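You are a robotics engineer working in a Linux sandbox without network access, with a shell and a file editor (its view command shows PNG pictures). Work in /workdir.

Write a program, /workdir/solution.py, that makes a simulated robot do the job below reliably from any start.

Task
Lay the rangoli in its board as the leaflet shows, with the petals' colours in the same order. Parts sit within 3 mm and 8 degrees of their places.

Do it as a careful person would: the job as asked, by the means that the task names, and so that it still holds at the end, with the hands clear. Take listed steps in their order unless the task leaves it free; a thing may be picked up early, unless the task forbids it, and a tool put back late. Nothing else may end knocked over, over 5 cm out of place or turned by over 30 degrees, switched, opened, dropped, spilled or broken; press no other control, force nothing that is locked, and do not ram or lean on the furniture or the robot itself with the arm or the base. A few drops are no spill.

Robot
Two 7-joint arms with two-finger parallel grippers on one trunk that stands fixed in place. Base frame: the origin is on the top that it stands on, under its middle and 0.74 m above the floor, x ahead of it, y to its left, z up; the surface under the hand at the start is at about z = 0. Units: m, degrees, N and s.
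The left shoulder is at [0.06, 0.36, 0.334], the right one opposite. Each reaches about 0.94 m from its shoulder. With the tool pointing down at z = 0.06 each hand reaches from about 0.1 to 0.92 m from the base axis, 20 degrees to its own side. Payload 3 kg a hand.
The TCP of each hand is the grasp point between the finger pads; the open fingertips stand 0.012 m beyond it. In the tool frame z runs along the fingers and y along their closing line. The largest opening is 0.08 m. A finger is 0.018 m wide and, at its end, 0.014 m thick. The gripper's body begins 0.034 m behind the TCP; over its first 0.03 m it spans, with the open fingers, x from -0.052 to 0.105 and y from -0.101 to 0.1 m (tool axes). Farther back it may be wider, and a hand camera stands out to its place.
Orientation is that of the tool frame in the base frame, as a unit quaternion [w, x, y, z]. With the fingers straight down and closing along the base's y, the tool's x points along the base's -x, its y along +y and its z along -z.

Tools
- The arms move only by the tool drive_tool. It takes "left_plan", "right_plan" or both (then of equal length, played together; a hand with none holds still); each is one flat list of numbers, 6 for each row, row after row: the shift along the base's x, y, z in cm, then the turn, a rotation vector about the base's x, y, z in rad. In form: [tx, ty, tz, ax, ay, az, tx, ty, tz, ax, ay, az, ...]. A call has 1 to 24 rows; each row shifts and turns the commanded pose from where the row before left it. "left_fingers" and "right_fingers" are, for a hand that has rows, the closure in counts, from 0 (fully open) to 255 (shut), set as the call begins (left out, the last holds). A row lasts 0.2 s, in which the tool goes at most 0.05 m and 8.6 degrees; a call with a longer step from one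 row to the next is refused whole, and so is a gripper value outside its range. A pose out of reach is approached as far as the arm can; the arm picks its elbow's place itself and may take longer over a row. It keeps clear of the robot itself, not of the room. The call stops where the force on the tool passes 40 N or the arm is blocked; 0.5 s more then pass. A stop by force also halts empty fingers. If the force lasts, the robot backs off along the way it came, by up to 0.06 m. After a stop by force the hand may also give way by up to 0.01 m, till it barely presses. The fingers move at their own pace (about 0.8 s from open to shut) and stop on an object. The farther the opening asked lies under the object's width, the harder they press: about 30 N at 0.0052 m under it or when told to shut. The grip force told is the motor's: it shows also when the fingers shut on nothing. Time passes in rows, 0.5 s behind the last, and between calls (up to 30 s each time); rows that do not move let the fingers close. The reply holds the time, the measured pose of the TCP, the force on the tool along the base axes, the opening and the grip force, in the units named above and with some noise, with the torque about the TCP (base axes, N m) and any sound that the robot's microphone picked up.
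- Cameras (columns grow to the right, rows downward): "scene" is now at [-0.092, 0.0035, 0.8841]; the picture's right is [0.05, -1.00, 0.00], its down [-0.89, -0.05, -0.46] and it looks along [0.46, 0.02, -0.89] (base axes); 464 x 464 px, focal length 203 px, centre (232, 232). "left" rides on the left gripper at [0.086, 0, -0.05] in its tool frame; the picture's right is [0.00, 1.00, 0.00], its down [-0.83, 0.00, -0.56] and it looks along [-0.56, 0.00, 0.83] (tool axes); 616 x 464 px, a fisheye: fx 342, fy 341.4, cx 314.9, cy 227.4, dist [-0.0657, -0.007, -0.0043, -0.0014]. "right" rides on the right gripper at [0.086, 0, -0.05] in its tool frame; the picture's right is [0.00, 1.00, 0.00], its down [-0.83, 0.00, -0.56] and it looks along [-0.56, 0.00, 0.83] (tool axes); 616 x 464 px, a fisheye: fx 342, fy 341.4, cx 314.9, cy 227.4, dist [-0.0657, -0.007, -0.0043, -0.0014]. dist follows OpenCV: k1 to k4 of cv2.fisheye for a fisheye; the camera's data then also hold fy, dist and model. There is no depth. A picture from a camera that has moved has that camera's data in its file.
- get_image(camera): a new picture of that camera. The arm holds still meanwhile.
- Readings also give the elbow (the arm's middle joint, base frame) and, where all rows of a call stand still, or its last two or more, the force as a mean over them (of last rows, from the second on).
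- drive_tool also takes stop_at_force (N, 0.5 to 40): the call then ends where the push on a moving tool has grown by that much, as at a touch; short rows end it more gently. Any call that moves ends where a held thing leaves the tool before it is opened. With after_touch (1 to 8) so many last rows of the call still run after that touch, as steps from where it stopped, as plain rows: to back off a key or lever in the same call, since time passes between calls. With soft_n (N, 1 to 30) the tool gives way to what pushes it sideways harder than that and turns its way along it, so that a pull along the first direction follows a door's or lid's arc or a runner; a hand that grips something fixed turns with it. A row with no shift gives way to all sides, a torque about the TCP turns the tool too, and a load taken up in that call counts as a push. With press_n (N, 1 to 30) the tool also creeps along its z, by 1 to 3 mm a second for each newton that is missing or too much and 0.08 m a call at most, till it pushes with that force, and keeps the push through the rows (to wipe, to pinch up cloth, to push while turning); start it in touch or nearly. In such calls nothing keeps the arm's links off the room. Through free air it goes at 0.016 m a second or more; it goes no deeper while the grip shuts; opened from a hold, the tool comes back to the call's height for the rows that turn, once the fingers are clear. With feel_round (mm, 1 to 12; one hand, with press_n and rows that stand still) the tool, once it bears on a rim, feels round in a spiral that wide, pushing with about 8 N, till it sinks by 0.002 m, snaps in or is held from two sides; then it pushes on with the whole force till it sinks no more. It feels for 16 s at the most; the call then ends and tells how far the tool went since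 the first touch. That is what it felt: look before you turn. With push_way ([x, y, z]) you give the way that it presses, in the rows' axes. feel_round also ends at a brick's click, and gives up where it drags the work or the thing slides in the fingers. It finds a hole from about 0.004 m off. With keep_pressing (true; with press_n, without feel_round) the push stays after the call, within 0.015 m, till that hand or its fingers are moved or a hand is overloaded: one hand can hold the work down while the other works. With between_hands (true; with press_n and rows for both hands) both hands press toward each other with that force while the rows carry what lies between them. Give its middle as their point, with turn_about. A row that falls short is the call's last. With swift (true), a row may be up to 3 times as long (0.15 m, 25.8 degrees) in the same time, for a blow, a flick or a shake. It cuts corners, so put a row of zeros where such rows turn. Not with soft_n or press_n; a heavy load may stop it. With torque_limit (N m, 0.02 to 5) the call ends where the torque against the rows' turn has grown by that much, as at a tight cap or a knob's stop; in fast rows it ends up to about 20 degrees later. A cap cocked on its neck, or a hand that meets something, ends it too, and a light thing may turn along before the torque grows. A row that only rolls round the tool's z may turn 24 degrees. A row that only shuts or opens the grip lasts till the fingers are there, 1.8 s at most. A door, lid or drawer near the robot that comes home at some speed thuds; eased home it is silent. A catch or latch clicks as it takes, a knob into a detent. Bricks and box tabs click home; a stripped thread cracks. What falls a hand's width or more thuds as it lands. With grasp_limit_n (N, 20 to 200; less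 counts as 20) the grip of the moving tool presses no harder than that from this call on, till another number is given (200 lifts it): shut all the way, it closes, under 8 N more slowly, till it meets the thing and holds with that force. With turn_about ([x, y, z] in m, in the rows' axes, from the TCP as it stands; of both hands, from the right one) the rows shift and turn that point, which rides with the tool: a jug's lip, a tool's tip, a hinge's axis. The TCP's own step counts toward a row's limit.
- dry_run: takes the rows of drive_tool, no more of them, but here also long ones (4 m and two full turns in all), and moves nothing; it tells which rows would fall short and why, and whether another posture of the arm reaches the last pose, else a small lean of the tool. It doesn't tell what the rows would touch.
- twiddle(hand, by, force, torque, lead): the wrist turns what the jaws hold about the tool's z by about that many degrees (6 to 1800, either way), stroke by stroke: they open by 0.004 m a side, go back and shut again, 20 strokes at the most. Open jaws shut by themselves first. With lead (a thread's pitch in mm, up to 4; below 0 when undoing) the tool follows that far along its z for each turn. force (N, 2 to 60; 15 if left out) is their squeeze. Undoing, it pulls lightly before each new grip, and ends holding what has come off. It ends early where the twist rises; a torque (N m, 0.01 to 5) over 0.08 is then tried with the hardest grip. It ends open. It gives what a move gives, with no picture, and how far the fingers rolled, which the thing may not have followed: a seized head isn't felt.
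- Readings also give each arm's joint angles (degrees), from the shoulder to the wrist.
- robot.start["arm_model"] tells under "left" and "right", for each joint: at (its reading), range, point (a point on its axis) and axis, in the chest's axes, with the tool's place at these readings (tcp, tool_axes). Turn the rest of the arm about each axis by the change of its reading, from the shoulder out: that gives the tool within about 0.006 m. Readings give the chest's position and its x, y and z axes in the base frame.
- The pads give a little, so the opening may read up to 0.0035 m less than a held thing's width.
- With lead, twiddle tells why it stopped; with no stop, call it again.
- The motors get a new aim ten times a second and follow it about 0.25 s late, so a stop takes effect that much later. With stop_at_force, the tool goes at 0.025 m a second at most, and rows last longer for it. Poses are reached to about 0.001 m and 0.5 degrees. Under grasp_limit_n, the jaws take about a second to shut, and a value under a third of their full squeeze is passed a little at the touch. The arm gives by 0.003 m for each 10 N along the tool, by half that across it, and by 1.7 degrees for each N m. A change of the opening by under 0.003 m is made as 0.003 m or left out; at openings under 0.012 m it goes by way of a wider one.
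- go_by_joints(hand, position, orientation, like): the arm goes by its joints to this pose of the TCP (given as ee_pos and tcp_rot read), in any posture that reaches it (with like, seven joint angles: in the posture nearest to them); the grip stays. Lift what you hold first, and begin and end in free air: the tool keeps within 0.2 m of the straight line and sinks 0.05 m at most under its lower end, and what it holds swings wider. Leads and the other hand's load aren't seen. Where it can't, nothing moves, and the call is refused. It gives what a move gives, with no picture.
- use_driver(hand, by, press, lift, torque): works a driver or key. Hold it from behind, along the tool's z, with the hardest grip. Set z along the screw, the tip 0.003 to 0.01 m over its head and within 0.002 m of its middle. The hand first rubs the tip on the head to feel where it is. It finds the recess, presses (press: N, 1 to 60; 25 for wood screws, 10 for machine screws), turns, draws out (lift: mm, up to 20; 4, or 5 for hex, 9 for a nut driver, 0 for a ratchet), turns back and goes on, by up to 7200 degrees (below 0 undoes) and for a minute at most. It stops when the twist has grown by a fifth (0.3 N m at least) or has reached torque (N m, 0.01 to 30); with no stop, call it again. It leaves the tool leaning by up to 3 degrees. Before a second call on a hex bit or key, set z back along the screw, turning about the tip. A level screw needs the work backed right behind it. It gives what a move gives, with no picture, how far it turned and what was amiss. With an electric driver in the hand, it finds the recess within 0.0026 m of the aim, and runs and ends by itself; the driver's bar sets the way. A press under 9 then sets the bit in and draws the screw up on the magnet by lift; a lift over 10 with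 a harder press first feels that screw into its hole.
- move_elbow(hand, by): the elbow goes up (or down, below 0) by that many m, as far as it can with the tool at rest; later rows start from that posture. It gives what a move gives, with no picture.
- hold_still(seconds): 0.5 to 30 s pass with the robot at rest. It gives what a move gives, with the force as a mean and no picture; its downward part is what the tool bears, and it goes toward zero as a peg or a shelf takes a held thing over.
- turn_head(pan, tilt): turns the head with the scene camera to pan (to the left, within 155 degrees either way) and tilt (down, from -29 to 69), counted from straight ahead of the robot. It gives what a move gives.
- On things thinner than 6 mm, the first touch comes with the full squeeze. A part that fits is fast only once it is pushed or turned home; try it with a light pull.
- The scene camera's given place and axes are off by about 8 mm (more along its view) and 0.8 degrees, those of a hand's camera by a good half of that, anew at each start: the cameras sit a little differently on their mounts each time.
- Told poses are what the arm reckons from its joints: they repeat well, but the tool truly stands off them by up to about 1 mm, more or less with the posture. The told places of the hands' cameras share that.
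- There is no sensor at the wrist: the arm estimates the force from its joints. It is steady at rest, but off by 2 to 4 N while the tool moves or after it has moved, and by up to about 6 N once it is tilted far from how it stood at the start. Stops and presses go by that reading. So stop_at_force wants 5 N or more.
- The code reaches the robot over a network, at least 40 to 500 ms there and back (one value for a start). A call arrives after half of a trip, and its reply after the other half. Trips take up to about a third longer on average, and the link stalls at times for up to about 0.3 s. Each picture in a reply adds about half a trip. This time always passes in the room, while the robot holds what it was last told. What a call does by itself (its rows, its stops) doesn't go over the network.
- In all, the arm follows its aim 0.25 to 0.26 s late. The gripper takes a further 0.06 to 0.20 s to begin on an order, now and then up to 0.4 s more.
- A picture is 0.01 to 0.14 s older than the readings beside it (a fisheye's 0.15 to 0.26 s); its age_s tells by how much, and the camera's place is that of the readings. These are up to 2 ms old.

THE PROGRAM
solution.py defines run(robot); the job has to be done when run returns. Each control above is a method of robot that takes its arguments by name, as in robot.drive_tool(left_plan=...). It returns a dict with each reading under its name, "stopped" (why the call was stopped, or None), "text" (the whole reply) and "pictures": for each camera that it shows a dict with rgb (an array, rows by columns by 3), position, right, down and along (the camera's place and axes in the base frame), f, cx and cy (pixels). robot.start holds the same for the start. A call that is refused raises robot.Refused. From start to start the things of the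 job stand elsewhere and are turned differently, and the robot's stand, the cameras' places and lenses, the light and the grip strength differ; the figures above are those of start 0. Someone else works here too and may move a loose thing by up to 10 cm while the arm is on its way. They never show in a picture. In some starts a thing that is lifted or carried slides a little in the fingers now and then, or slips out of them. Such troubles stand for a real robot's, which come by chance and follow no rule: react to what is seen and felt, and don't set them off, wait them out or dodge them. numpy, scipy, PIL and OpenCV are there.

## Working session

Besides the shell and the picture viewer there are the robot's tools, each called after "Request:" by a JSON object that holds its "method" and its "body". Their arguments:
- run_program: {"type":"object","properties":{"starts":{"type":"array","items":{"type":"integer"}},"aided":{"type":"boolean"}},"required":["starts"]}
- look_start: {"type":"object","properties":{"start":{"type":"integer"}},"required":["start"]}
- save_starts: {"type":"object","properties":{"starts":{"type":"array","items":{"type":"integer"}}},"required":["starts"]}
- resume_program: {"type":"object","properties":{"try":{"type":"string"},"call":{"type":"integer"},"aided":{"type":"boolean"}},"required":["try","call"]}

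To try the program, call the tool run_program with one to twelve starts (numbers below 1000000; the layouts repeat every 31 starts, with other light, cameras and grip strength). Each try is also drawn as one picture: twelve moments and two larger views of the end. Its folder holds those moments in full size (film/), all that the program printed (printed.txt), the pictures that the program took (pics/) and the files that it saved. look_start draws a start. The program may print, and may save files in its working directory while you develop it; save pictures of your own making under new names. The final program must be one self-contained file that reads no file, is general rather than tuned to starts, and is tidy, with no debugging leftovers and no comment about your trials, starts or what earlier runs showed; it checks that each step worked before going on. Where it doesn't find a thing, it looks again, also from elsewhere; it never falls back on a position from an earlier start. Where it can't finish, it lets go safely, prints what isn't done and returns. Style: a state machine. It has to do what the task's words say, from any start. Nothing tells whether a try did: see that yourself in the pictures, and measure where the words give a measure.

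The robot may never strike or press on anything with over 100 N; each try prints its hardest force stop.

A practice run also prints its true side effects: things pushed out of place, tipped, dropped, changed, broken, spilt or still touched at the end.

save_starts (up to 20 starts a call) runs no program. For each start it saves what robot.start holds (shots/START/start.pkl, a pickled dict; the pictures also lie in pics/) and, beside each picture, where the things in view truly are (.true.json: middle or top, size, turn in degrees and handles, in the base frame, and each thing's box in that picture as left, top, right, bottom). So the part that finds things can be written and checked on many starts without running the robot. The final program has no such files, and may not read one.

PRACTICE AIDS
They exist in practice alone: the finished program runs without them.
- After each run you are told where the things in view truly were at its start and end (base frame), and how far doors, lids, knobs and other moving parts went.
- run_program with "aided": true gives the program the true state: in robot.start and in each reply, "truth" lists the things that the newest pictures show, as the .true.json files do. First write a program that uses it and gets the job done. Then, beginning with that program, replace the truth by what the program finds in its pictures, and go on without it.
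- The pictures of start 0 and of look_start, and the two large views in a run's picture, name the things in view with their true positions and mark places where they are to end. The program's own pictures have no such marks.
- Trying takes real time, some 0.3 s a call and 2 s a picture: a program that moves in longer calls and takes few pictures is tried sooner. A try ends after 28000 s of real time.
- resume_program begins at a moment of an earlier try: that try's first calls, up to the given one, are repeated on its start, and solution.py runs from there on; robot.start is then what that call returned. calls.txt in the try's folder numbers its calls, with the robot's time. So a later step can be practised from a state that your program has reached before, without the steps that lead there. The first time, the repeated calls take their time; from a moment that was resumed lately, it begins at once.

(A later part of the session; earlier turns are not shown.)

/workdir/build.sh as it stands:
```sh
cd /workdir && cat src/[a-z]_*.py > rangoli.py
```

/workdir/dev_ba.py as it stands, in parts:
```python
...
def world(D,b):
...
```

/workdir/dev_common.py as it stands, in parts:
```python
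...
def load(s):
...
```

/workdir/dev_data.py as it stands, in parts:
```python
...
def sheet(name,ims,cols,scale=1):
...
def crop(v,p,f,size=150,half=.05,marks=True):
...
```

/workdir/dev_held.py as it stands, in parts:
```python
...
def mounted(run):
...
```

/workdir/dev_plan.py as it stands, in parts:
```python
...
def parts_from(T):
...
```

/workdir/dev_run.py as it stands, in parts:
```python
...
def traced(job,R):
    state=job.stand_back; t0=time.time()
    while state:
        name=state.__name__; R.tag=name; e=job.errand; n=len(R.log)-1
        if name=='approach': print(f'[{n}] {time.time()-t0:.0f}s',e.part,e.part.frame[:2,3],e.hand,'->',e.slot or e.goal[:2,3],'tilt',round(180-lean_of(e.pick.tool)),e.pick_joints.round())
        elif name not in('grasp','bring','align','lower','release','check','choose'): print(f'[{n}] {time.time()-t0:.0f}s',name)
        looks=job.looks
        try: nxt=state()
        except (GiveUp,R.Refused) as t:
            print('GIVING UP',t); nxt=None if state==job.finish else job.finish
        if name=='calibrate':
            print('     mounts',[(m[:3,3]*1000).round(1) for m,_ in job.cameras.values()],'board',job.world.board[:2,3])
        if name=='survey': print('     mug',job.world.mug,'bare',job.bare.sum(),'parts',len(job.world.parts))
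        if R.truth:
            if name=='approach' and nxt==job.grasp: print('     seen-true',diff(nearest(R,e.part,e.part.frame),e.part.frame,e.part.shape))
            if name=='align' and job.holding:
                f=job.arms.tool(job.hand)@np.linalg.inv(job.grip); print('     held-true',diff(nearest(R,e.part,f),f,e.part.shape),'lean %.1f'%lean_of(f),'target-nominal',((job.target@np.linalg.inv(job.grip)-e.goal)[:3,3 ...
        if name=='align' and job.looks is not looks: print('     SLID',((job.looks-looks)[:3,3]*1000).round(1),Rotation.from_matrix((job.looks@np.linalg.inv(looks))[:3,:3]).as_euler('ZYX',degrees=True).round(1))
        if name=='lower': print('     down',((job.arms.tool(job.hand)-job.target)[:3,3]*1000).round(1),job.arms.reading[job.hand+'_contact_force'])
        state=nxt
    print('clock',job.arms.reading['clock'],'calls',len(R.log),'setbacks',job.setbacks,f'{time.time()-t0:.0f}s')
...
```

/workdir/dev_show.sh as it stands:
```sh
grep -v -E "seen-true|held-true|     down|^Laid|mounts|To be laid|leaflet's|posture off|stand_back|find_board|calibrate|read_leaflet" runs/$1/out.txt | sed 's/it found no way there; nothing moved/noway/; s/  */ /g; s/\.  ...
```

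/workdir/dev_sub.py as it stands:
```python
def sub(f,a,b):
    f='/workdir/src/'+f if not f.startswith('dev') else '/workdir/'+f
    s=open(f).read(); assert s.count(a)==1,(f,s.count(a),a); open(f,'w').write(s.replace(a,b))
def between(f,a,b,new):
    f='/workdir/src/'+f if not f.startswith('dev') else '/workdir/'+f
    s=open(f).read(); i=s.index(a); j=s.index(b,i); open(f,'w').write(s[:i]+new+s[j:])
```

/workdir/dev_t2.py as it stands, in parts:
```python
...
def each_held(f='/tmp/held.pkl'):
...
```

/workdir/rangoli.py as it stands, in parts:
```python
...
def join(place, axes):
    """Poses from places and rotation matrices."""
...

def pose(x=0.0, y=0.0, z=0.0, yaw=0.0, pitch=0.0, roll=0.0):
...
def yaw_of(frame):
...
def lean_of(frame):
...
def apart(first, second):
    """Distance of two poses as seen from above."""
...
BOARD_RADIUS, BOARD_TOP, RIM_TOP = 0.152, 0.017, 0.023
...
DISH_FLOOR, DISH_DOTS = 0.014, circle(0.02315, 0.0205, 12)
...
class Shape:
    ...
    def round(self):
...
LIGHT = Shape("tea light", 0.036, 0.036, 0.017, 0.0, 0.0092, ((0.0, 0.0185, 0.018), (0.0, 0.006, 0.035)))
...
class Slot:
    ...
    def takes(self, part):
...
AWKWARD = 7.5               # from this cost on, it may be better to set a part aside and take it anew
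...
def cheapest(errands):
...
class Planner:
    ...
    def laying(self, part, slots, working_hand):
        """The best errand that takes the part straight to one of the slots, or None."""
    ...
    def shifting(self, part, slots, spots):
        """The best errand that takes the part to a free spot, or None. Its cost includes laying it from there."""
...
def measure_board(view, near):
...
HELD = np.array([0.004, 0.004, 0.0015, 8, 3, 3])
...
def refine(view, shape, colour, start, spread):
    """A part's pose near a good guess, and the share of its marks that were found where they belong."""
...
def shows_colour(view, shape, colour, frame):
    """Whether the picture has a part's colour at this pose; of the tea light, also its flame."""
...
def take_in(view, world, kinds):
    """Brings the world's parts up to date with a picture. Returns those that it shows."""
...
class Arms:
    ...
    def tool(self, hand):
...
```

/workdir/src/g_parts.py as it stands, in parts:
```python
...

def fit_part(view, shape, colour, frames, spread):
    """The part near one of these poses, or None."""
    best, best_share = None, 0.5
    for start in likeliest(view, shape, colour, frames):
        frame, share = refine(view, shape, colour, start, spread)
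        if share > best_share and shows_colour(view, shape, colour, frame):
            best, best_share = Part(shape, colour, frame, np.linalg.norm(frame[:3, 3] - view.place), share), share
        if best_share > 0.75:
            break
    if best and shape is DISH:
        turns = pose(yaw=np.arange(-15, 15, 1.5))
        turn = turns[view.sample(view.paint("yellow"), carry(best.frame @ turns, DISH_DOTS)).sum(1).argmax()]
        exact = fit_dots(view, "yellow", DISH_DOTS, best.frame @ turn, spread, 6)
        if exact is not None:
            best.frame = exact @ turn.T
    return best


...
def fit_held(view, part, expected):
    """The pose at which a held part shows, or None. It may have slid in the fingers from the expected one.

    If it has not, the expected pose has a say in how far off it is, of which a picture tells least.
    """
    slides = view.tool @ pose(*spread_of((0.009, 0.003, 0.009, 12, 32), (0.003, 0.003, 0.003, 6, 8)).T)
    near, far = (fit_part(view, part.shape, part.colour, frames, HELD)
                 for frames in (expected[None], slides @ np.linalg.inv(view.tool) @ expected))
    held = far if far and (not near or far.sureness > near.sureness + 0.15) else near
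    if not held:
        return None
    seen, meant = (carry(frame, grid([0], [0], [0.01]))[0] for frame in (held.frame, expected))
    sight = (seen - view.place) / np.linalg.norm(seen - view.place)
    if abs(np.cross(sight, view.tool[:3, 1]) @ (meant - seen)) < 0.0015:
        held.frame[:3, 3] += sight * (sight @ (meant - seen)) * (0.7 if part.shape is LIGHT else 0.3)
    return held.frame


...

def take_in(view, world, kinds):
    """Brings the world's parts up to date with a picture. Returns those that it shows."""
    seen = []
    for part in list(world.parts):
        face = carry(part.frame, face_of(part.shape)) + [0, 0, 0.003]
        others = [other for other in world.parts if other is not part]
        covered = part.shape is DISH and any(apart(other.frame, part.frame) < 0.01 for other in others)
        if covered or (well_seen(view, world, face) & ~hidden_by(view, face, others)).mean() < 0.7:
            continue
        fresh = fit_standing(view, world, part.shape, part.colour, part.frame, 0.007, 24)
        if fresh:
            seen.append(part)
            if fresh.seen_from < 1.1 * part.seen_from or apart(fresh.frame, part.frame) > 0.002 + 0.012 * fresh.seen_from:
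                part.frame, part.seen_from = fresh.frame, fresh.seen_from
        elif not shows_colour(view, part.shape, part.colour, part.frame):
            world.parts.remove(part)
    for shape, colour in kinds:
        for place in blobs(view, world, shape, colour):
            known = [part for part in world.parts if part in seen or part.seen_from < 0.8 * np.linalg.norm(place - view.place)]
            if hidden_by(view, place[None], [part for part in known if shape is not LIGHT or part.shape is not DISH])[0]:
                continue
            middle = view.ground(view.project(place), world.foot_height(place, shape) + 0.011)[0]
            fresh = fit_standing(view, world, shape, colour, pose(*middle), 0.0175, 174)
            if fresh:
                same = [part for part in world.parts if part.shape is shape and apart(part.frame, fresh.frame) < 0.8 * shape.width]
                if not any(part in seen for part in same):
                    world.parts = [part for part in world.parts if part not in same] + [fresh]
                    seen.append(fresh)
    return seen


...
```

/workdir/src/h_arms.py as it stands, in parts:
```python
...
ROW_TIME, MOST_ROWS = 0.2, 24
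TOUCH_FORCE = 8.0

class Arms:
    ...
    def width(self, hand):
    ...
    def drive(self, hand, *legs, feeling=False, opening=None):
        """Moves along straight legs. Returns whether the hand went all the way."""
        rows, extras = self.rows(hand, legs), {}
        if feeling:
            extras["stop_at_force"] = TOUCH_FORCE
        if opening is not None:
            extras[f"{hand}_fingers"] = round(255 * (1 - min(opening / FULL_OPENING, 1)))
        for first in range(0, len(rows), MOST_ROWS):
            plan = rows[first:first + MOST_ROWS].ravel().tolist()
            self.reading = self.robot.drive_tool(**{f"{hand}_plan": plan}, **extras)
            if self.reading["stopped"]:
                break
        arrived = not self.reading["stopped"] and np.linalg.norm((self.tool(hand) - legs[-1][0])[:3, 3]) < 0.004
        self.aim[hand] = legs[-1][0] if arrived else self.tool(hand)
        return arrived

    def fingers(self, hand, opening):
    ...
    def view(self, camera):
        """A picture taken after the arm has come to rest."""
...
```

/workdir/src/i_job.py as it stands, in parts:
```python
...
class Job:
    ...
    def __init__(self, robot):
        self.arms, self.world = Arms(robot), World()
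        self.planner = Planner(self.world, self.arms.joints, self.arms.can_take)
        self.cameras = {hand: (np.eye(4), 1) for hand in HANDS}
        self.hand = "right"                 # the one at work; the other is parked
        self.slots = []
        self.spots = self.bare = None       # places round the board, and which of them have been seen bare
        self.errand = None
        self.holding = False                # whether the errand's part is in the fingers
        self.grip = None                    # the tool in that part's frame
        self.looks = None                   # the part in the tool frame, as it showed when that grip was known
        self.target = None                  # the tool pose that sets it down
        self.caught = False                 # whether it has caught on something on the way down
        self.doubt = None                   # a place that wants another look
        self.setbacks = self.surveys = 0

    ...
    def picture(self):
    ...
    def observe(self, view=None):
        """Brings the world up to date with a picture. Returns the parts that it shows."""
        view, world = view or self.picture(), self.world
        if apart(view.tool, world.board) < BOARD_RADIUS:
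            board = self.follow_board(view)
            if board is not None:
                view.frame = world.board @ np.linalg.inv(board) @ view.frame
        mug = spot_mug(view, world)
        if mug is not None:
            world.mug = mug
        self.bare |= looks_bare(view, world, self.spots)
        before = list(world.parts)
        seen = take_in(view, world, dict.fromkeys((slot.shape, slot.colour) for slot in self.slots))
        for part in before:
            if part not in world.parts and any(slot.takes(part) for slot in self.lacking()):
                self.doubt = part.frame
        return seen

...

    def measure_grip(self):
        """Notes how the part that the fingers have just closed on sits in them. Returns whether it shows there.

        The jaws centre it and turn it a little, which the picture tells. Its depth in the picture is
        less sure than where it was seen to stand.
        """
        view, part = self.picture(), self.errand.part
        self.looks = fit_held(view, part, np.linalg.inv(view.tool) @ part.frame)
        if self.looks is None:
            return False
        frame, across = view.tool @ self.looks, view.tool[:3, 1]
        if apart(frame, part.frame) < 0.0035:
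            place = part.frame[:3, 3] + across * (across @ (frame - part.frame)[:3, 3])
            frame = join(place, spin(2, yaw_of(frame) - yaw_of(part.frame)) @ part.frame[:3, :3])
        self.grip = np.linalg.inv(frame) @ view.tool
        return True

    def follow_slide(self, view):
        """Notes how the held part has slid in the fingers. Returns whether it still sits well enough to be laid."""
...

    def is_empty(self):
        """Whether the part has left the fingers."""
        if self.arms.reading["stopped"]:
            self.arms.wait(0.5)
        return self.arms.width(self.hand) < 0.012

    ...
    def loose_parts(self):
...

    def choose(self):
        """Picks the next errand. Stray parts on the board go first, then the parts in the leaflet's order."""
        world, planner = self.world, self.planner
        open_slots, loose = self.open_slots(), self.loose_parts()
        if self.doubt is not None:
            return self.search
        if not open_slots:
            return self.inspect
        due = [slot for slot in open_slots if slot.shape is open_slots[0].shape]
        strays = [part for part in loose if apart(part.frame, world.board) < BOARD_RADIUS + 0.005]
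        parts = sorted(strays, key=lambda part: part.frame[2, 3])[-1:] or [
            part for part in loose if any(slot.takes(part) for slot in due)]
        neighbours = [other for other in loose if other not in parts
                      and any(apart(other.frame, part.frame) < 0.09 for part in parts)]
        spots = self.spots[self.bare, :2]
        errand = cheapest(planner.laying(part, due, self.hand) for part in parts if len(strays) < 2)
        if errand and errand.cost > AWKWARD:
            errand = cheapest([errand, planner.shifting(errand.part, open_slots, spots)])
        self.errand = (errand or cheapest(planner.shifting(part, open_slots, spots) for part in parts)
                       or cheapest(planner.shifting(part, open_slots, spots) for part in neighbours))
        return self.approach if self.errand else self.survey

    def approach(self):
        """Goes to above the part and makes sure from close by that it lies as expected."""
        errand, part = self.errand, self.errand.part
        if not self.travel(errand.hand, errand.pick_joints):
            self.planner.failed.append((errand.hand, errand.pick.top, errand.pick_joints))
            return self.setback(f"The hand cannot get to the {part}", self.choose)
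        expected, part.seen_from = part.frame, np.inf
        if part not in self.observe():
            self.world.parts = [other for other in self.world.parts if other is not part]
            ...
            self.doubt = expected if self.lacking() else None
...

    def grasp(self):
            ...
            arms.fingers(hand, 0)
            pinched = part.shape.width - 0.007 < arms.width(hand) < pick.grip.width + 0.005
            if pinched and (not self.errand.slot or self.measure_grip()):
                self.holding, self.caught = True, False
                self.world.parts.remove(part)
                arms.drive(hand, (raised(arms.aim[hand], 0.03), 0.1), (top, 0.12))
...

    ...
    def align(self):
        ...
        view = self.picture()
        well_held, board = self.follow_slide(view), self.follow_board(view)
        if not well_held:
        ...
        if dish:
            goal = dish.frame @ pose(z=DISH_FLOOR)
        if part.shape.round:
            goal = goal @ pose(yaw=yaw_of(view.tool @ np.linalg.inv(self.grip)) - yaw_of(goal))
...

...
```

```bash
cd /workdir; cat > dev_t.py <<'E'
import pickle,glob,numpy as np
for d in sorted(glob.glob('runs/01[45]_start*')):
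    try: log=pickle.load(open(d+'/log.pkl','rb'))
    except Exception as e: print(d,e); continue
    out=[]
    for n,kw,r in log:
        for h in('left','right'):
            if kw.get(h+'_fingers')==255 and isinstance(r,dict): out.append('%.1f/%.0f'%(r[h+'_width']*1000,r[h+'_grasp_force']))
    print(d[5:],' '.join(out[:7]))
    del log
E
python dev_t.py; ls runs/015_start13; grep -i -n "brok" -r runs/015_start13/*.txt | head
```

```text
runs/014_start0 [Errno 2] No such file or directory: 'runs/014_start0/log.pkl'
runs/014_start2 [Errno 2] No such file or directory: 'runs/014_start2/log.pkl'
runs/014_start6 [Errno 2] No such file or directory: 'runs/014_start6/log.pkl'
015_start1 50.9/33 34.6/34 34.6/33 22.7/33 22.7/33 22.7/33 22.7/33
015_start11 51.1/26 34.6/26 22.8/26 22.8/26 22.8/26 22.8/26 22.8/26
015_start13 51.0/38 50.8/38 32.4/38 31.6/38 22.6/38 22.6/38 22.6/38
015_start16 50.8/32 34.7/33 34.7/34 22.4/33 22.4/33 22.4/33 22.8/33
015_start17 51.1/44 34.2/44 22.3/44 22.3/44 22.3/45 22.3/44 22.7/43
015_start18 51.2/23 34.8/23 34.8/23 22.8/23 22.8/23 22.8/23 22.8/23
015_start23 51.0/27 51.2/27 35.1/27 34.7/27 22.7/27 22.9/27 22.9/27
015_start25 51.0/40 33.7/41 33.7/40 22.8/40 22.8/41 22.8/40 22.4/40
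015_start28 50.9/41 50.9/41 33.8/41 22.4/41 22.4/41 22.8/41 22.4/41
015_start4 51.2/33 33.6/34 33.6/34 22.4/34 22.4/34 22.4/34 22.8/34
015_start5 51.0/32 34.4/32 22.6/32 22.6/32 22.6/32 22.7/32 22.7/32
015_start9 51.0/42 33.4/42 22.7/43 22.7/41 22.6/42 22.6/42 22.6/42
calls.txt
film
film.png
log.pkl
mount3.pkl
out.txt
pics
printed.txt
solution.py
```

```bash
cd /workdir; cat dev_eval.py dev_t2.py dev_held.py dev_data.py; ls /tmp/*.pkl; df -h /workdir | tail -1; du -sh runs
```

```text
from dev_t2 import *
import rangoli
np.set_printoptions(precision=1,suppress=True,linewidth=200,sign=' ',floatmode='fixed')
only=sys.argv[1] if len(sys.argv)>1 else ''
D=[(run,r) for run,r in each_held() if only in r[3].shape.name] if only else each_held()
def ev(verbose=True):
    E={}
    for run,(a,g,v,p,tg,tv,t0) in D:
        tb=world_from(v.truth).board
        if tb is None: continue
        b=measure_board(v,tb)
        if b is None: continue
        p=fit_standing(a,world_from(v.truth),p.shape,p.colour,p.frame,.004,12)
        h0=np.linalg.inv(g.tool)@p.frame; f=fit_held(v,p,v.tool@h0)
        if f is None: print('none',run,v.i,p); continue
        ax=levelled(v.tool)[:3,:3]; row=[]
        for h in (v.tool@h0,f):
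            F=tb@np.linalg.inv(b)@h
            c=(F@pose(z=.01))[:3,3]-(tv.frame[:3,3]+[0,0,.01])
            row.append(np.r_[c@ax*1000,0 if p.shape.round else wrap(yaw_of(F)-yaw_of(tv.frame))])
        row.append(np.r_[(p.frame-t0.frame)[:3,3]@levelled(a.tool)[:3,:3]*1000,0])
        E.setdefault(p.shape.name,[]).append(row)
        if verbose and(np.abs(row[1][:2]).max()>1.3 or abs(row[1][3])>2.5): print(run[4:],v.i,v.hand[0],p,'tilt',round(180-lean_of(v.tool)),*row[:2],'lean %.1f'%lean_of(f))
    for k,e in E.items():
        e=np.array(e); print(k,len(e))
        for i,n in enumerate(('blind','abs','approach')): print('  ',n,'mean',np.median(e[:,i],0),'p68',np.percentile(np.abs(e[:,i]),68,axis=0),'p95',np.percentile(np.abs(e[:,i]),95,axis=0))
if only=='xx':
    for z,wt in((.0255,0),(.024,30),(.0248,30),(.0255,30),(.0263,30),(.0248,60)):
        rangoli.FLAME[2]=z; rangoli.FLAME_WEIGHT=wt; print(z,wt); ev(False)
else: ev()
from dev_held import *
import copy
SH={s.name:s for s in LAYING_ORDER}
def each_held(f='/tmp/held.pkl'):
    A=pickle.load(open(f,'rb'))
    for run,R in A.items():
        for r in R:
            r=[copy.copy(x) for x in r]
            for v in r[:3]: v.rgb=v.rgb.astype(np.float32); v.paints={}
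            for p in r[3:]: p.shape=SH[p.shape.name]
            yield run,r
from dev_data import *
import os
def tool_of(r,c):
    w,x,y,z=r[c+'_tcp_rot']; return join(np.array(r[c+'_ee_pos']),Rotation.from_quat([x,y,z,w]).as_matrix())
def mounted(run):
    V=shots(run); s=int(run.split('start')[1]); w=world_from(truth(s%31 if not os.path.exists(f'shots/{s}') else s)); f=f'runs/{run}/mount3.pkl'
    if not os.path.exists(f):
        M={}
        for h in HANDS:
            seen=[(v,b) for v in V if v.hand==h and v.tag in('calibrate','board') and (b:=locate_board(v,w.board,.05)) is not None]
            M[h]=calibrate(seen,w.board)[0],colour_gains(seen)
        pickle.dump(M,open(f,'wb'))
    M=pickle.load(open(f,'rb'))
    for v in V:
        if v.hand: v.correct(*M[v.hand])
    return w,V
def records(run):
    """(approach view, grasp view, first align view, part seen at the approach, true part at grasp, true part at align)"""
    w,V=mounted(run); out=[]
    for k,v in enumerate(V):
        if v.tag=='align' and V[k-1].tag=='grasp':
            a,g=V[k-2],V[k-1]
            near=lambda x:min(parts_from(x.truth),key=lambda q:np.linalg.norm((q.frame-x.tool)[:3,3]))
            p=min(parts_from(a.truth),key=lambda p:apart(p.frame,g.tool))
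            if p.frame[2,3]>.005: continue
            fit=fit_standing(a,w,p.shape,p.colour,p.frame,.004,12)
            if fit: out.append((a,g,v,fit,near(g),near(v),p))
    return w,out
def six(T):
    return np.r_[T[:3,3]*1000,Rotation.from_matrix(T[:3,:3]).as_euler('ZYX',degrees=True)]
import pickle,glob,sys
from dev_plan import *
from dev_common import save
def shots(run):
    L=pickle.load(open(f'/workdir/runs/{run}/log.pkl','rb')); last=L[0][2]; out=[]
    for i,(n,kw,r) in enumerate(L):
        if n=='get_image':
            c=kw['camera']; p=r['pictures'][c]
            if c in HANDS:
                w,x,y,z=last[c+'_tcp_rot']; T=join(np.array(last[c+'_ee_pos']),Rotation.from_quat([x,y,z,w]).as_matrix())
                v=View(p,c,T,last[c+'_width'])
            else: v=View(p)
            v.tag=r.get('tag'); t=r.get('truth'); v.truth=(t['things'] if isinstance(t,dict) else t) or []; v.i=i; v.run=run; v.width=last.get(c+'_width'); out.append(v)
        if isinstance(r,dict) and 'left_ee_pos' in r: last=r
    return out
def runs(*pats): return [p.split('/')[-2] for q in pats for p in sorted(glob.glob(f'/workdir/runs/{q}/log.pkl'))]
def u8(a): return np.clip(a,0,255).astype(np.uint8)
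def sheet(name,ims,cols,scale=1):
    ims=[u8(i) for i in ims]
    if scale!=1: ims=[cv2.resize(i,None,fx=scale,fy=scale,interpolation=cv2.INTER_AREA if scale<1 else cv2.INTER_CUBIC) for i in ims]
    while len(ims)%cols: ims.append(ims[0]*0)
    save(name,np.vstack([np.hstack(ims[i:i+cols]) for i in range(0,len(ims),cols)]))
def draw(im,v,P,col=(0,255,0),r=1):
    for p in v.project(np.asarray(P)).reshape(-1,2):
        if abs(p).max()<3000: cv2.circle(im,(int(round(p[0]*8)),int(round(p[1]*8))),int(r*8),col,-1,cv2.LINE_AA,3)
def calibrated(r):
    """views of a run with mount errors from all board-like views, true board yaw convention"""
    import os
    V=shots(r); s=int(r.split('start')[1]); w=world_from(truth(s)); f=f'/workdir/runs/{r}/mount.pkl'
    if not os.path.exists(f):
        M={}
        for h in HANDS:
            seen=[]
            for v in V:
                if v.hand==h and v.tag in('board','hover','final') and len(seen)<9 and np.linalg.norm(v.place[:2]-w.board[:2,3])<.25:
                    b=spot_rims(v,w.board); b=b if b is None else measure_board(v,b)
                    if b is not None: seen.append((v,b@pose(yaw=-60*round((yaw_of(b)-yaw_of(w.board))/60))))
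            M[h]=calibrate(seen,w.board)[0],colour_gains(seen[:3])
        pickle.dump(M,open(f,'wb'))
    M=pickle.load(open(f,'rb'))
    for v in V:
        if v.hand: v.correct(*M[v.hand])
    return w,V
def around(f,span=.009,turn=180,shape=None):
    c=spread_of((span,span,0,0 if shape.round else turn),(.003,.003,1,10))
    return f@pose(*c.T)
def crop(v,p,f,size=150,half=.05,marks=True):
    c=v.project(carry(p.frame,np.array([[0,0,.01]])))[0]; k=size/(2*half*v.scale(p.frame[:3,3])); A=np.array([[k,0,size/2-k*c[0]],[0,k,size/2-k*c[1]]])
    im=u8(cv2.warpAffine(v.rgb,A,(size,size),flags=cv2.INTER_CUBIC)).copy()
    if f is not None:
        m=MARKS[p.shape]
        for q in v.project(carry(f,m.points[m.showing(v,f)]))*k+A[:,2]: cv2.circle(im,(int(q[0]*8),int(q[1]*8)),7,(0,255,255),-1,cv2.LINE_AA,3)
    return im
/tmp/held.pkl
/tmp/light.pkl
/dev/vda        252G  6.1G   76G   8% /
3.0G	runs
```

```bash
cd /workdir; sh build.sh; cat > dev_t.py <<'E'
from dev_t2 import *
np.set_printoptions(precision=1,suppress=True,linewidth=200)
ims=[]
for run,(a,g,v,p,tg,tv,t0) in each_held():
    if p.shape is not LIGHT: continue
    exp=v.tool@np.linalg.inv(g.tool)@t0.frame
    f,share=refine(v,LIGHT,'white',exp,HELD)
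    print(run,v.i,'%.2f'%share,shows_colour(v,LIGHT,'white',f),(f-tv.frame)[:3,3]*1000)
    if share<.62: ims.append(crop(v,tv,f,300,.035))
sheet('t',ims,4)
E
OMP_NUM_THREADS=1 python dev_t.py
```

```text
015_start1 91 0.73 True [0.9 1.2 1.4]
015_start11 80 0.54 True [-0.6 -0.7  1. ]
015_start13 158 0.70 True [ 0.1 -2.9 -1.1]
015_start16 97 0.67 True [-0.9 -0.4  0.7]
015_start17 83 0.76 True [0.4 0.7 1.3]
015_start18 99 0.69 True [-0.2  1.   1.3]
015_start23 154 0.71 True [ 0.3 -1.3  1.1]
015_start25 82 0.47 True [0.2 0.6 1.5]
015_start25 99 0.58 True [0.7 0.1 1.6]
015_start28 143 0.69 True [0.7 2.3 1.5]
015_start4 109 0.48 True [ 0.7 -1.1  0.9]
015_start5 78 0.75 True [-0.6 -0.9  0.7]
015_start9 76 0.63 True [ 1.9 -2.1 -0.7]
013_start1 80 0.44 True [-0.1 -1.3  0.2]
013_start1 96 0.70 True [-0.7  0.6  1.1]
013_start11 80 0.62 True [ 0.5 -3.5  3. ]
013_start18 97 0.52 True [-1.1 -0.2  1.4]
013_start18 115 0.62 True [0.  1.  1.2]
013_start25 86 0.49 True [-0.6 -0.2  1.8]Traceback (most recent call last):
  File "/workdir/dev_t.py", line 10, in <module>
    sheet('t',ims,4)
    ~~~~~^^^^^^^^^^^
  File "/workdir/dev_data.py", line 22, in sheet
    save(name,np.vstack([np.hstack(ims[i:i+cols]) for i in range(0,len(ims),cols)]))
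    ~~~~^^^^^^^^^^^^^^^^^^^^^^^^^^^^^^^^^^^^^^^^^^^^^^^^^^^^^^^^^^^^^^^^^^^^^^^^^^^^
  File "/workdir/dev_common.py", line 14, in save
    cv2.imwrite('/workdir/pics/'+name,cv2.cvtColor(np.ascontiguousarray(rgb),cv2.COLOR_RGB2BGR))
    ~~~~~~~~~~~^^^^^^^^^^^^^^^^^^^^^^^^^^^^^^^^^^^^^^^^^^^^^^^^^^^^^^^^^^^^^^^^^^^^^^^^^^^^^^^^^
cv2.error: OpenCV(4.12.0) /io/opencv/modules/imgcodecs/src/loadsave.cpp:1051: error: (-2:Unspecified error) could not find a writer for the specified extension in function 'imwrite_'
```

```bash
cd /workdir; sed -i "s/sheet('t',/sheet('t.png',/" dev_t.py; OMP_NUM_THREADS=1 python dev_t.py >/dev/null
```

```text
(no output)
```

View /workdir/pics/t.png

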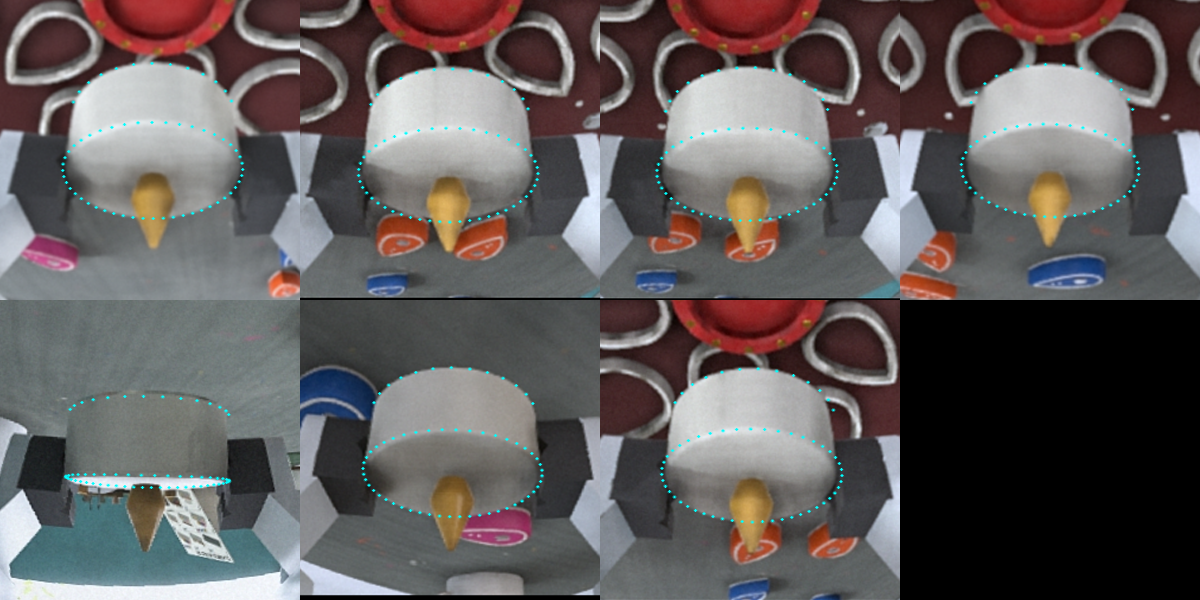

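```bash
cd /workdir; cat > /tmp/ed.py <<'E'
import sys; sys.path.insert(0,'/workdir')
from dev_sub import *
sub('g_parts.py','''def fit_part(view, shape, colour, frames, spread):
    """The part near one of these poses, or None."""
    best, best_share = None, 0.5
''','''def fit_part(view, shape, colour, frames, spread, least_share=0.5):
    """The part near one of these poses, or None."""
    best, best_share = None, least_share
''')
sub('g_parts.py','''(fit_part(view, part.shape, part.colour, frames, HELD)''','''(fit_part(view, part.shape, part.colour, frames, HELD, 0.35 if part.shape is LIGHT else 0.5)''')
sub('h_arms.py','''TOUCH_FORCE = 8.0''','''TOUCH_FORCE, GRIP_FORCE = 8.0, 20.0''')
sub('h_arms.py','''        if opening is not None:
''','''        if opening is not None:
            extras["grasp_limit_n"] = GRIP_FORCE
''')
sub('i_job.py','''        self.looks = None                   # the part in the tool frame, as it showed when that grip was known
''','')
between('i_job.py','    def measure_grip(self):','    def is_empty(self):','''    def measure_grip(self, view):
        """Notes how the held part sits in the fingers. Returns whether that is well enough to lay it."""
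        held = fit_held(view, self.errand.part, view.tool @ np.linalg.inv(self.grip))
        if held is None:
            return False
        self.grip = np.linalg.inv(held) @ view.tool
        off = self.errand.pick.grip.on_part @ np.linalg.inv(self.grip)
        return lean_of(off) < 7 and -0.0045 < off[2, 3] < 0.002 and np.linalg.norm(off[:2, 3]) < 0.005

''')
sub('i_job.py','''            pinched = part.shape.width - 0.007 < arms.width(hand) < pick.grip.width + 0.005
            if pinched and (not self.errand.slot or self.measure_grip()):
                self.holding, self.caught = True, False
''','''            if part.shape.width - 0.007 < arms.width(hand) < pick.grip.width + 0.005:
                self.holding, self.caught, self.grip = True, False, pick.grip.on_part
''')
sub('i_job.py','self.follow_slide(view)','self.measure_grip(view)')
sub('i_job.py','''            goal = dish.frame @ pose(z=DISH_FLOOR)
''','''            goal[:3, 3] += 0.7 * ((dish.frame @ pose(z=DISH_FLOOR)) - goal)[:3, 3]
''')
sub('dev_run.py','looks=job.looks','looks=job.grip')
sub('dev_run.py','''        if name=='align' and job.looks is not looks: print('     SLID',((job.looks-looks)[:3,3]*1000).round(1),Rotation.from_matrix((job.looks@np.linalg.inv(looks))[:3,:3]).as_euler('ZYX',degrees=True).round(1))''',
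'''        if name=='align':
            D=looks@np.linalg.inv(job.grip); a=Rotation.from_matrix(D[:3,:3]).as_euler('ZYX',degrees=True)
            if np.abs(D[:3,3]).max()>.002 or lean_of(D)>3.5 or (abs(a[0])>5 and not e.part.shape.round): print('     SLID',(D[:3,3]*1000).round(1),a.round(1))''')
E
python /tmp/ed.py; sh build.sh; sh dev_show.sh 015_start18 | tail -42
```

```text
 SLID [ 1 0.6 -1.1] [-5.5 -1.7 0.4]
[304] 547s yellow small petal [ 0.103 -0.569] right -> [ 0.425 -0.59 ] tilt 30 [-54 1 -23 167 -1 42 -1.]
The yellow small petal is not where it was
[308] 561s yellow small petal [ 0.181 -0.563] right -> yellow small petal at -60 degrees tilt 15 [ -50 1 -22 167 -139 4 -31.]
The yellow small petal has to be taken in another way
[310] 571s yellow small petal [ 0.18 -0.562] right -> [ 0.525 -0.55 ] tilt 0 [ -37 14 -31 154 -153 -16 -12.]
 REFUSED go_by_joints right [ 0.518 -0.551 0.1 ] [-22 16 -1 138 0 26 -31.] noway
 REFUSED go_by_joints right [ 0.412 -0.646 0.085] [-29 15 -17 146 -75 5 -23.] noway
The yellow small petal has been set aside for a better grip
[327] 592s yellow small petal [ 0.524 -0.551] right -> yellow small petal at -60 degrees tilt 15 [-20 24 -1 127 -8 43 -16.]
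 SLID [ 0.7 0.5 -0.7] [0.3 0.3 1 ]
 STOPPED drive_tool stopped in row 11 (right hand): the force on the tool changed by as much as
The yellow small petal has caught on something
 SLID [-1.3 -0.7 -0.8] [-0.1 -3.3 -0.7]
 STOPPED drive_tool stopped in row 11 (right hand): the force on the tool changed by as much as
The yellow small petal has caught on something
[348] 628s divert
 REFUSED go_by_joints right [ 0.488 -0.423 0.114] [-21 7 4 154 -58 4 -46.] noway
 REFUSED go_by_joints right [ 0.488 -0.423 0.114] [-21 7 4 154 -58 4 -46.] noway
The yellow small petal has been set aside for a better grip
[360] 646s yellow small petal [ 0.384 -0.529] right -> yellow small petal at -60 degrees tilt 15 [-26 8 -1 156 31 27 34.]
 REFUSED go_by_joints right [ 0.325 -0.275 0.1 ] [ -13 11 9 152 -143 -22 -128.] noway
 REFUSED go_by_joints right [ 0.441 -0.298 0.103] [-14 10 4 153 -98 -10 -89.] noway
[381] 676s orange large petal [0.471 0.098] right -> orange large petal at 30 degrees tilt 0 [ 47 33 1 114 -1 33 -44.]
 SLID [ 0.9 -1.2 0.6] [0.7 0.1 0.6]
[397] 701s blue large petal [ 0.503 -0.001] right -> blue large petal at 90 degrees tilt 0 [ 41 28 -1 123 1 29 58.]
 SLID [2.2 1 1.3] [-3.9 3.4 -0.7]
[412] 724s pink large petal [0.302 0.057] left -> pink large petal at 150 degrees tilt 0 [ 50 10 1 156 -1 14 0.]
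[430] 751s survey
 mug [0.675 0.285 0.081] bare 444 parts 15
[458] 807s survey
 mug [0.674 0.287 0.081] bare 455 parts 15
[493] 877s survey
 mug [0.673 0.281 0.081] bare 458 parts 15
[537] 944s survey
 mug [0.673 0.284 0.081] bare 458 parts 15
[580] 1011s survey
GIVING UP a part is missing or out of reach
 mug [0.673 0.284 0.081] bare 458 parts 15
[580] 1011s finish
Not laid: orange large petal at -150 degrees, blue large petal at -90 degrees, pink large petal at -30 degrees
clock 1010.4 calls 583 setbacks 18 1015s
```

```bash
cd /workdir; cat dev_plan.py | head -60; grep "To be laid" runs/015_start18/out.txt; cat > dev_t.py <<'E'
from dev_held import *
np.set_printoptions(precision=3,suppress=True,linewidth=200)
w,V=mounted('015_start18')
T={}
for v in V:
    if v.i>425:
        for t in v.truth: T[t['name']]=t
for p in parts_from(T.values()): print(p,p.frame[:3,3],round(yaw_of(p.frame)))
print(w.board[:3,3],yaw_of(w.board),w.leaflet[:3,3])
E
OMP_NUM_THREADS=1 python dev_t.py
```

```text
import sys,time
from dev_common import truth,load
from rangoli import *
np.set_printoptions(precision=3,suppress=True,linewidth=200)
def parts_from(T):
    out=[]
    for t in T:
        n=t['name']; c=t['centre']
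        if 'petal' in n: sh=LARGE if 'large' in n else SMALL; col=n.split()[1]
        elif 'dish' in n: sh,col=DISH,'red'
        elif 'light' in n: sh,col=LIGHT,'white'
        else: continue
        out.append(Part(sh,col,pose(c[0],c[1],t['foot_top_z'][0],yaw=t['yaw'])))
    return out
def world_from(T):
    w=World(); w.unknown_below=0
    for t in T:
        c=t['centre']
        if t['name']=='rangoli board': w.board=pose(c[0],c[1],0,yaw=wrap(t['yaw'],60))
        if t['name']=='leaflet': w.leaflet=pose(c[0],c[1],0,yaw=wrap(t['yaw']+90,180))@pose(x=-LEAFLET_DEPTH/2)
        if 'mug' in t['name']: w.mug=np.array([c[0],c[1]+.016,.08])
    w.parts=parts_from(T); return w
def slots_std():
    S=[Slot(DISH,'red',pose(z=BOARD_TOP)),Slot(LIGHT,'white',pose(z=BOARD_TOP+DISH_FLOOR))]
    for k in range(6): S.append(Slot(SMALL,['green','yellow'][k%2],pose(yaw=-60*k)@pose(x=SMALL.ring,z=BOARD_TOP)))
    for k in range(6): S.append(Slot(LARGE,['orange','pink','blue'][k%3],pose(yaw=30-60*k)@pose(x=LARGE.ring,z=BOARD_TOP)))
    return S
if __name__=='__main__':
  print(tool_pose('right',PARKED))
  for s in map(int,sys.argv[1:]):
    w=world_from(truth(s)); S=slots_std(); done=[]; w.mug=w.mug if w.mug is not None else np.array([.68,w.board[1,3]+.53,.08]); J={h:PARKED.copy() for h in HANDS}; P=Planner(w,lambda h:J[h],lambda h,T:column_gap(T,hand_balls(.04))>.006); hand='right'
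    spots=grid(np.arange(.1,.66,.02),np.arange(-.7,.7,.02)); spots=spots[np.linalg.norm(spots-w.board[:2,3],axis=1)<.38]; log=[]; t0=time.time()
    for sh in LAYING_ORDER:
        while True:
            todo=[p for p in w.parts if p.shape is sh and p not in done]
            if not todo: break
            es=[e for p in todo if (e:=P.laying(p,S,hand))]
            if not es or min(e.cost for e in es)>7.5:
                es+=[e for p in ([min(es,key=lambda e:e.cost).part] if es else todo) if (e:=P.shifting(p,S,spots))]
            if not es:
                print('  STUCK',[(str(p),p.frame[:2,3],round(yaw_of(p.frame))) for p in todo]); w.parts=[p for p in w.parts if p not in todo]; break
            e=min(es,key=lambda e:e.cost)
            if e.hand!=hand: J[hand]=PARKED.copy()
            hand=e.hand
            r1=P.route(hand,e.pick_joints,e.pick.opening); J[hand]=e.pick_joints
            q,_=P.hover(hand,e.part,e.pick.grip,e.goal)
            b=e.part.balls(); b[:,:3]=carry(np.linalg.inv(e.pick.grip.on_part),b[:,:3])
            w.parts.remove(e.part); r2=P.route(hand,q,e.pick.grip.width,b); w.parts.append(e.part)
            zmax=0
            if r2:
                for a,b2 in zip([J[hand]]+r2,r2): zmax=max(zmax,tool_pose(hand,np.linspace(a,b2,10))[:,2,3].max())
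            J[hand]=q
            tilt=round(180-lean_of(e.pick.tool))
            if not r1 or not r2 or e.cost>9 or zmax>.16: print('   ',e.part,e.part.frame[:2,3],hand,'slot' if e.slot else e.goal[:2,3],'tilt',tilt,'cost %.1f'%e.cost,e.pick_joints.round(),r1 and len(r1),r2 and len(r2),'zmax %.2f'%zmax)
            log.append(hand[0].upper() if e.slot else hand[0])
            e.part.frame=e.goal
            if e.slot: done.append(e.part); S.remove(e.slot)
    print(s,''.join(log),round(time.time()-t0,1),flush=True)
To be laid: red lamp dish, white tea light, green small petal, green small petal, green small petal, yellow small petal, yellow small petal, orange large petal, blue large petal, pink large petal, orange large petal, blue large petal, yellow small petal, pink large petal
To be laid: orange large petal, blue large petal, pink large petal, white tea light
To be laid: orange large petal, blue large petal, pink large petal, white tea light
To be laid: white tea light, blue large petal, pink large petal, orange large petal
To be laid: white tea light, pink large petal, orange large petal, blue large petal
yellow small petal [ 0.379 -0.19   0.017] 30
green small petal [ 0.378 -0.25   0.017] -30
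pink large petal [ 0.274 -0.128  0.017] 120
orange large petal [ 0.432 -0.221  0.017] 0
blue large petal [ 0.379 -0.129  0.017] 61
red lamp dish [ 0.325 -0.22   0.017] -171
white tea light [ 0.325 -0.22   0.031] 76
[ 0.326 -0.22   0.   ] -29.999999999999996 [ 0.574 -0.198  0.   ]
```

View /workdir/runs/015_start18/film.png

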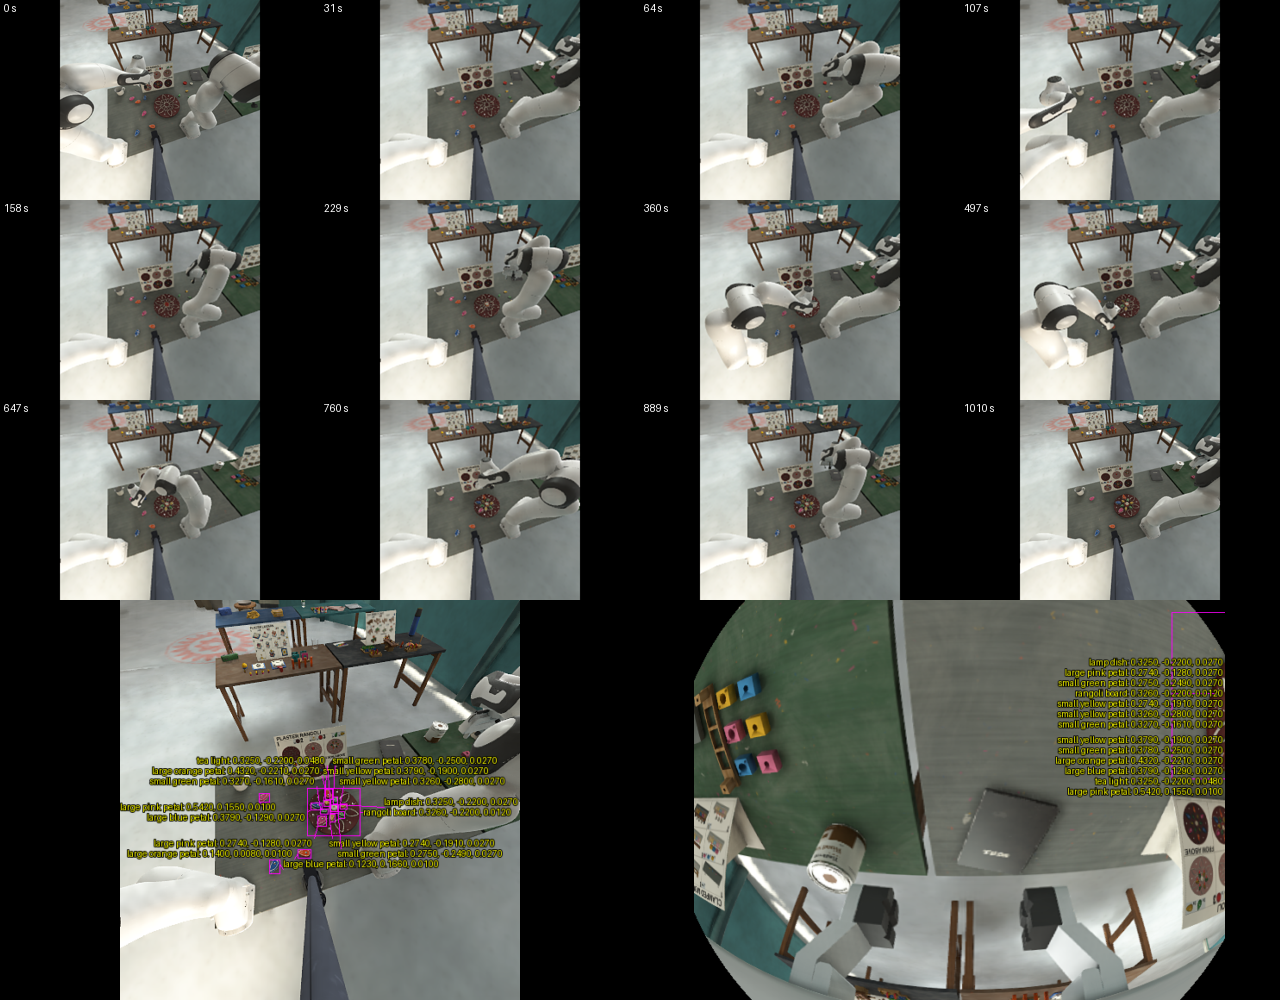

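```bash
cd /workdir; cat > dev_t.py <<'E'
from dev_held import *
np.set_printoptions(precision=3,suppress=True,linewidth=200)
w,V=mounted('015_start18'); ims=[]
for v in V:
    if 400<v.i<470 and v.hand:
        w.parts=[p for p in parts_from(v.truth)]
        for p in w.parts: p.seen_from=0
        b=measure_board(v,w.board)
        if b is not None and apart(v.tool,w.board)<BOARD_RADIUS: v.frame=w.board@np.linalg.inv(b)@v.frame
        before=list(w.parts); seen=take_in(v,w,[(LIGHT,'white')])
        for p in seen:
            if p not in before: print(v.i,v.tag,p,p.frame[:3,3],p.sureness,p.seen_from); ims.append(crop(v,p,p.frame,300,.07))
sheet('t.png',ims,4)
E
OMP_NUM_THREADS=1 python dev_t.py
```

```text
Traceback (most recent call last):
  File "/workdir/dev_t.py", line 13, in <module>
    sheet('t.png',ims,4)
    ~~~~~^^^^^^^^^^^^^^^
  File "/workdir/dev_data.py", line 22, in sheet
    save(name,np.vstack([np.hstack(ims[i:i+cols]) for i in range(0,len(ims),cols)]))
              ~~~~~~~~~^^^^^^^^^^^^^^^^^^^^^^^^^^^^^^^^^^^^^^^^^^^^^^^^^^^^^^^^^^^^
ValueError: need at least one array to concatenate
```

```bash
cd /workdir; cat > dev_t.py <<'E'
from dev_held import *
np.set_printoptions(precision=3,suppress=True,linewidth=200)
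w,V=mounted('015_start18'); ims=[]
for v in V:
    if 380<v.i and v.hand and v.tag in('check','approach','survey'):
        w.parts=[]
        b=measure_board(v,w.board)
        if b is not None and apart(v.tool,w.board)<BOARD_RADIUS: v.frame=w.board@np.linalg.inv(b)@v.frame
        seen=take_in(v,w,[(LIGHT,'white')])
        for p in seen:
            if apart(p.frame,w.board)>.006: print(v.i,v.tag,p,p.frame[:3,3],p.sureness,p.seen_from); ims.append(crop(v,p,p.frame,300,.07))
sheet('t.png',ims,4)
E
OMP_NUM_THREADS=1 python dev_t.py
```

```text
468 survey white tea light [ 0.309 -0.224  0.021] 0.5416666666666666 0.37429036617553
480 survey white tea light [ 0.372 -0.252  0.02 ] 0.5833333333333334 0.4728248281185522
501 survey white tea light [ 0.33  -0.232  0.021] 0.5416666666666666 0.3226637393361733
507 survey white tea light [ 0.322 -0.24   0.019] 0.5625 0.38812786498256935
580 survey white tea light [ 0.331 -0.163  0.018] 0.6458333333333334 0.3405350436858857
```

```bash
cd /workdir; cat > /tmp/ed.py <<'E'
import sys; sys.path.insert(0,'/workdir')
from dev_sub import *
sub('g_parts.py','''def take_in(view, world, kinds):
    """Brings the world's parts up to date with a picture. Returns those that it shows."""
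''','''def recognise(view, world):
    """Brings the known parts up to date with a picture. Returns those that it shows."""
''')
sub('g_parts.py','''            world.parts.remove(part)
    for shape, colour in kinds:
''','''            world.parts.remove(part)
    return seen


def discover(view, world, kinds, seen):
    """Adds further parts of some kinds that a picture shows to the world, and to those that were seen in it."""
    for shape, colour in kinds:
''')
sub('g_parts.py','''                    seen.append(fresh)
    return seen
''','''                    seen.append(fresh)
''')
sub('i_job.py','''        seen = take_in(view, world, dict.fromkeys((slot.shape, slot.colour) for slot in self.slots))
''','''        seen = recognise(view, world)
        discover(view, world, dict.fromkeys((slot.shape, slot.colour) for slot in self.open_slots()), seen)
''')
between('i_job.py','    def choose(self):','    def approach(self):','''    def best_errand(self, parts, slots):
        """The best way to lay one of some parts; else to bring it, or what hems it in, to where it can be taken."""
        planner, spots = self.planner, self.spots[self.bare, :2]
        errand = cheapest(planner.laying(part, slots, self.hand) for part in parts)
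        if errand and errand.cost > AWKWARD:
            return cheapest([errand, planner.shifting(errand.part, self.open_slots(), spots)])
        neighbours = [other for other in self.loose_parts() if other not in parts
                      and any(apart(other.frame, part.frame) < 0.09 for part in parts)]
        for group in (parts, neighbours):
            errand = errand or cheapest(planner.shifting(part, self.open_slots(), spots) for part in group)
        return errand

    def choose(self):
        """Picks the next errand. Stray parts on the board go first, then the parts in the leaflet's order."""
        open_slots, loose = self.open_slots(), self.loose_parts()
        if self.doubt is not None:
            return self.search
        if not open_slots:
            return self.inspect
        due = [slot for slot in open_slots if slot.shape is open_slots[0].shape]
        strays = sorted((part for part in loose if apart(part.frame, self.world.board) < BOARD_RADIUS + 0.005),
                        key=lambda part: part.frame[2, 3])
        self.errand = (self.best_errand(strays[-1:], due if len(strays) < 2 else [])
                       or self.best_errand([part for part in loose if any(slot.takes(part) for slot in due)], due))
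        return self.approach if self.errand else self.survey

''')
E
python /tmp/ed.py; sh build.sh; python -c "import rangoli"; cat solution.py; rm -rf runs/00*_start*/pics runs/01[0-4]_start*/pics; du -sh runs
```

```text
import sys; sys.path.insert(0,'/workdir')
from dev_run import run
2.6G	runs
```

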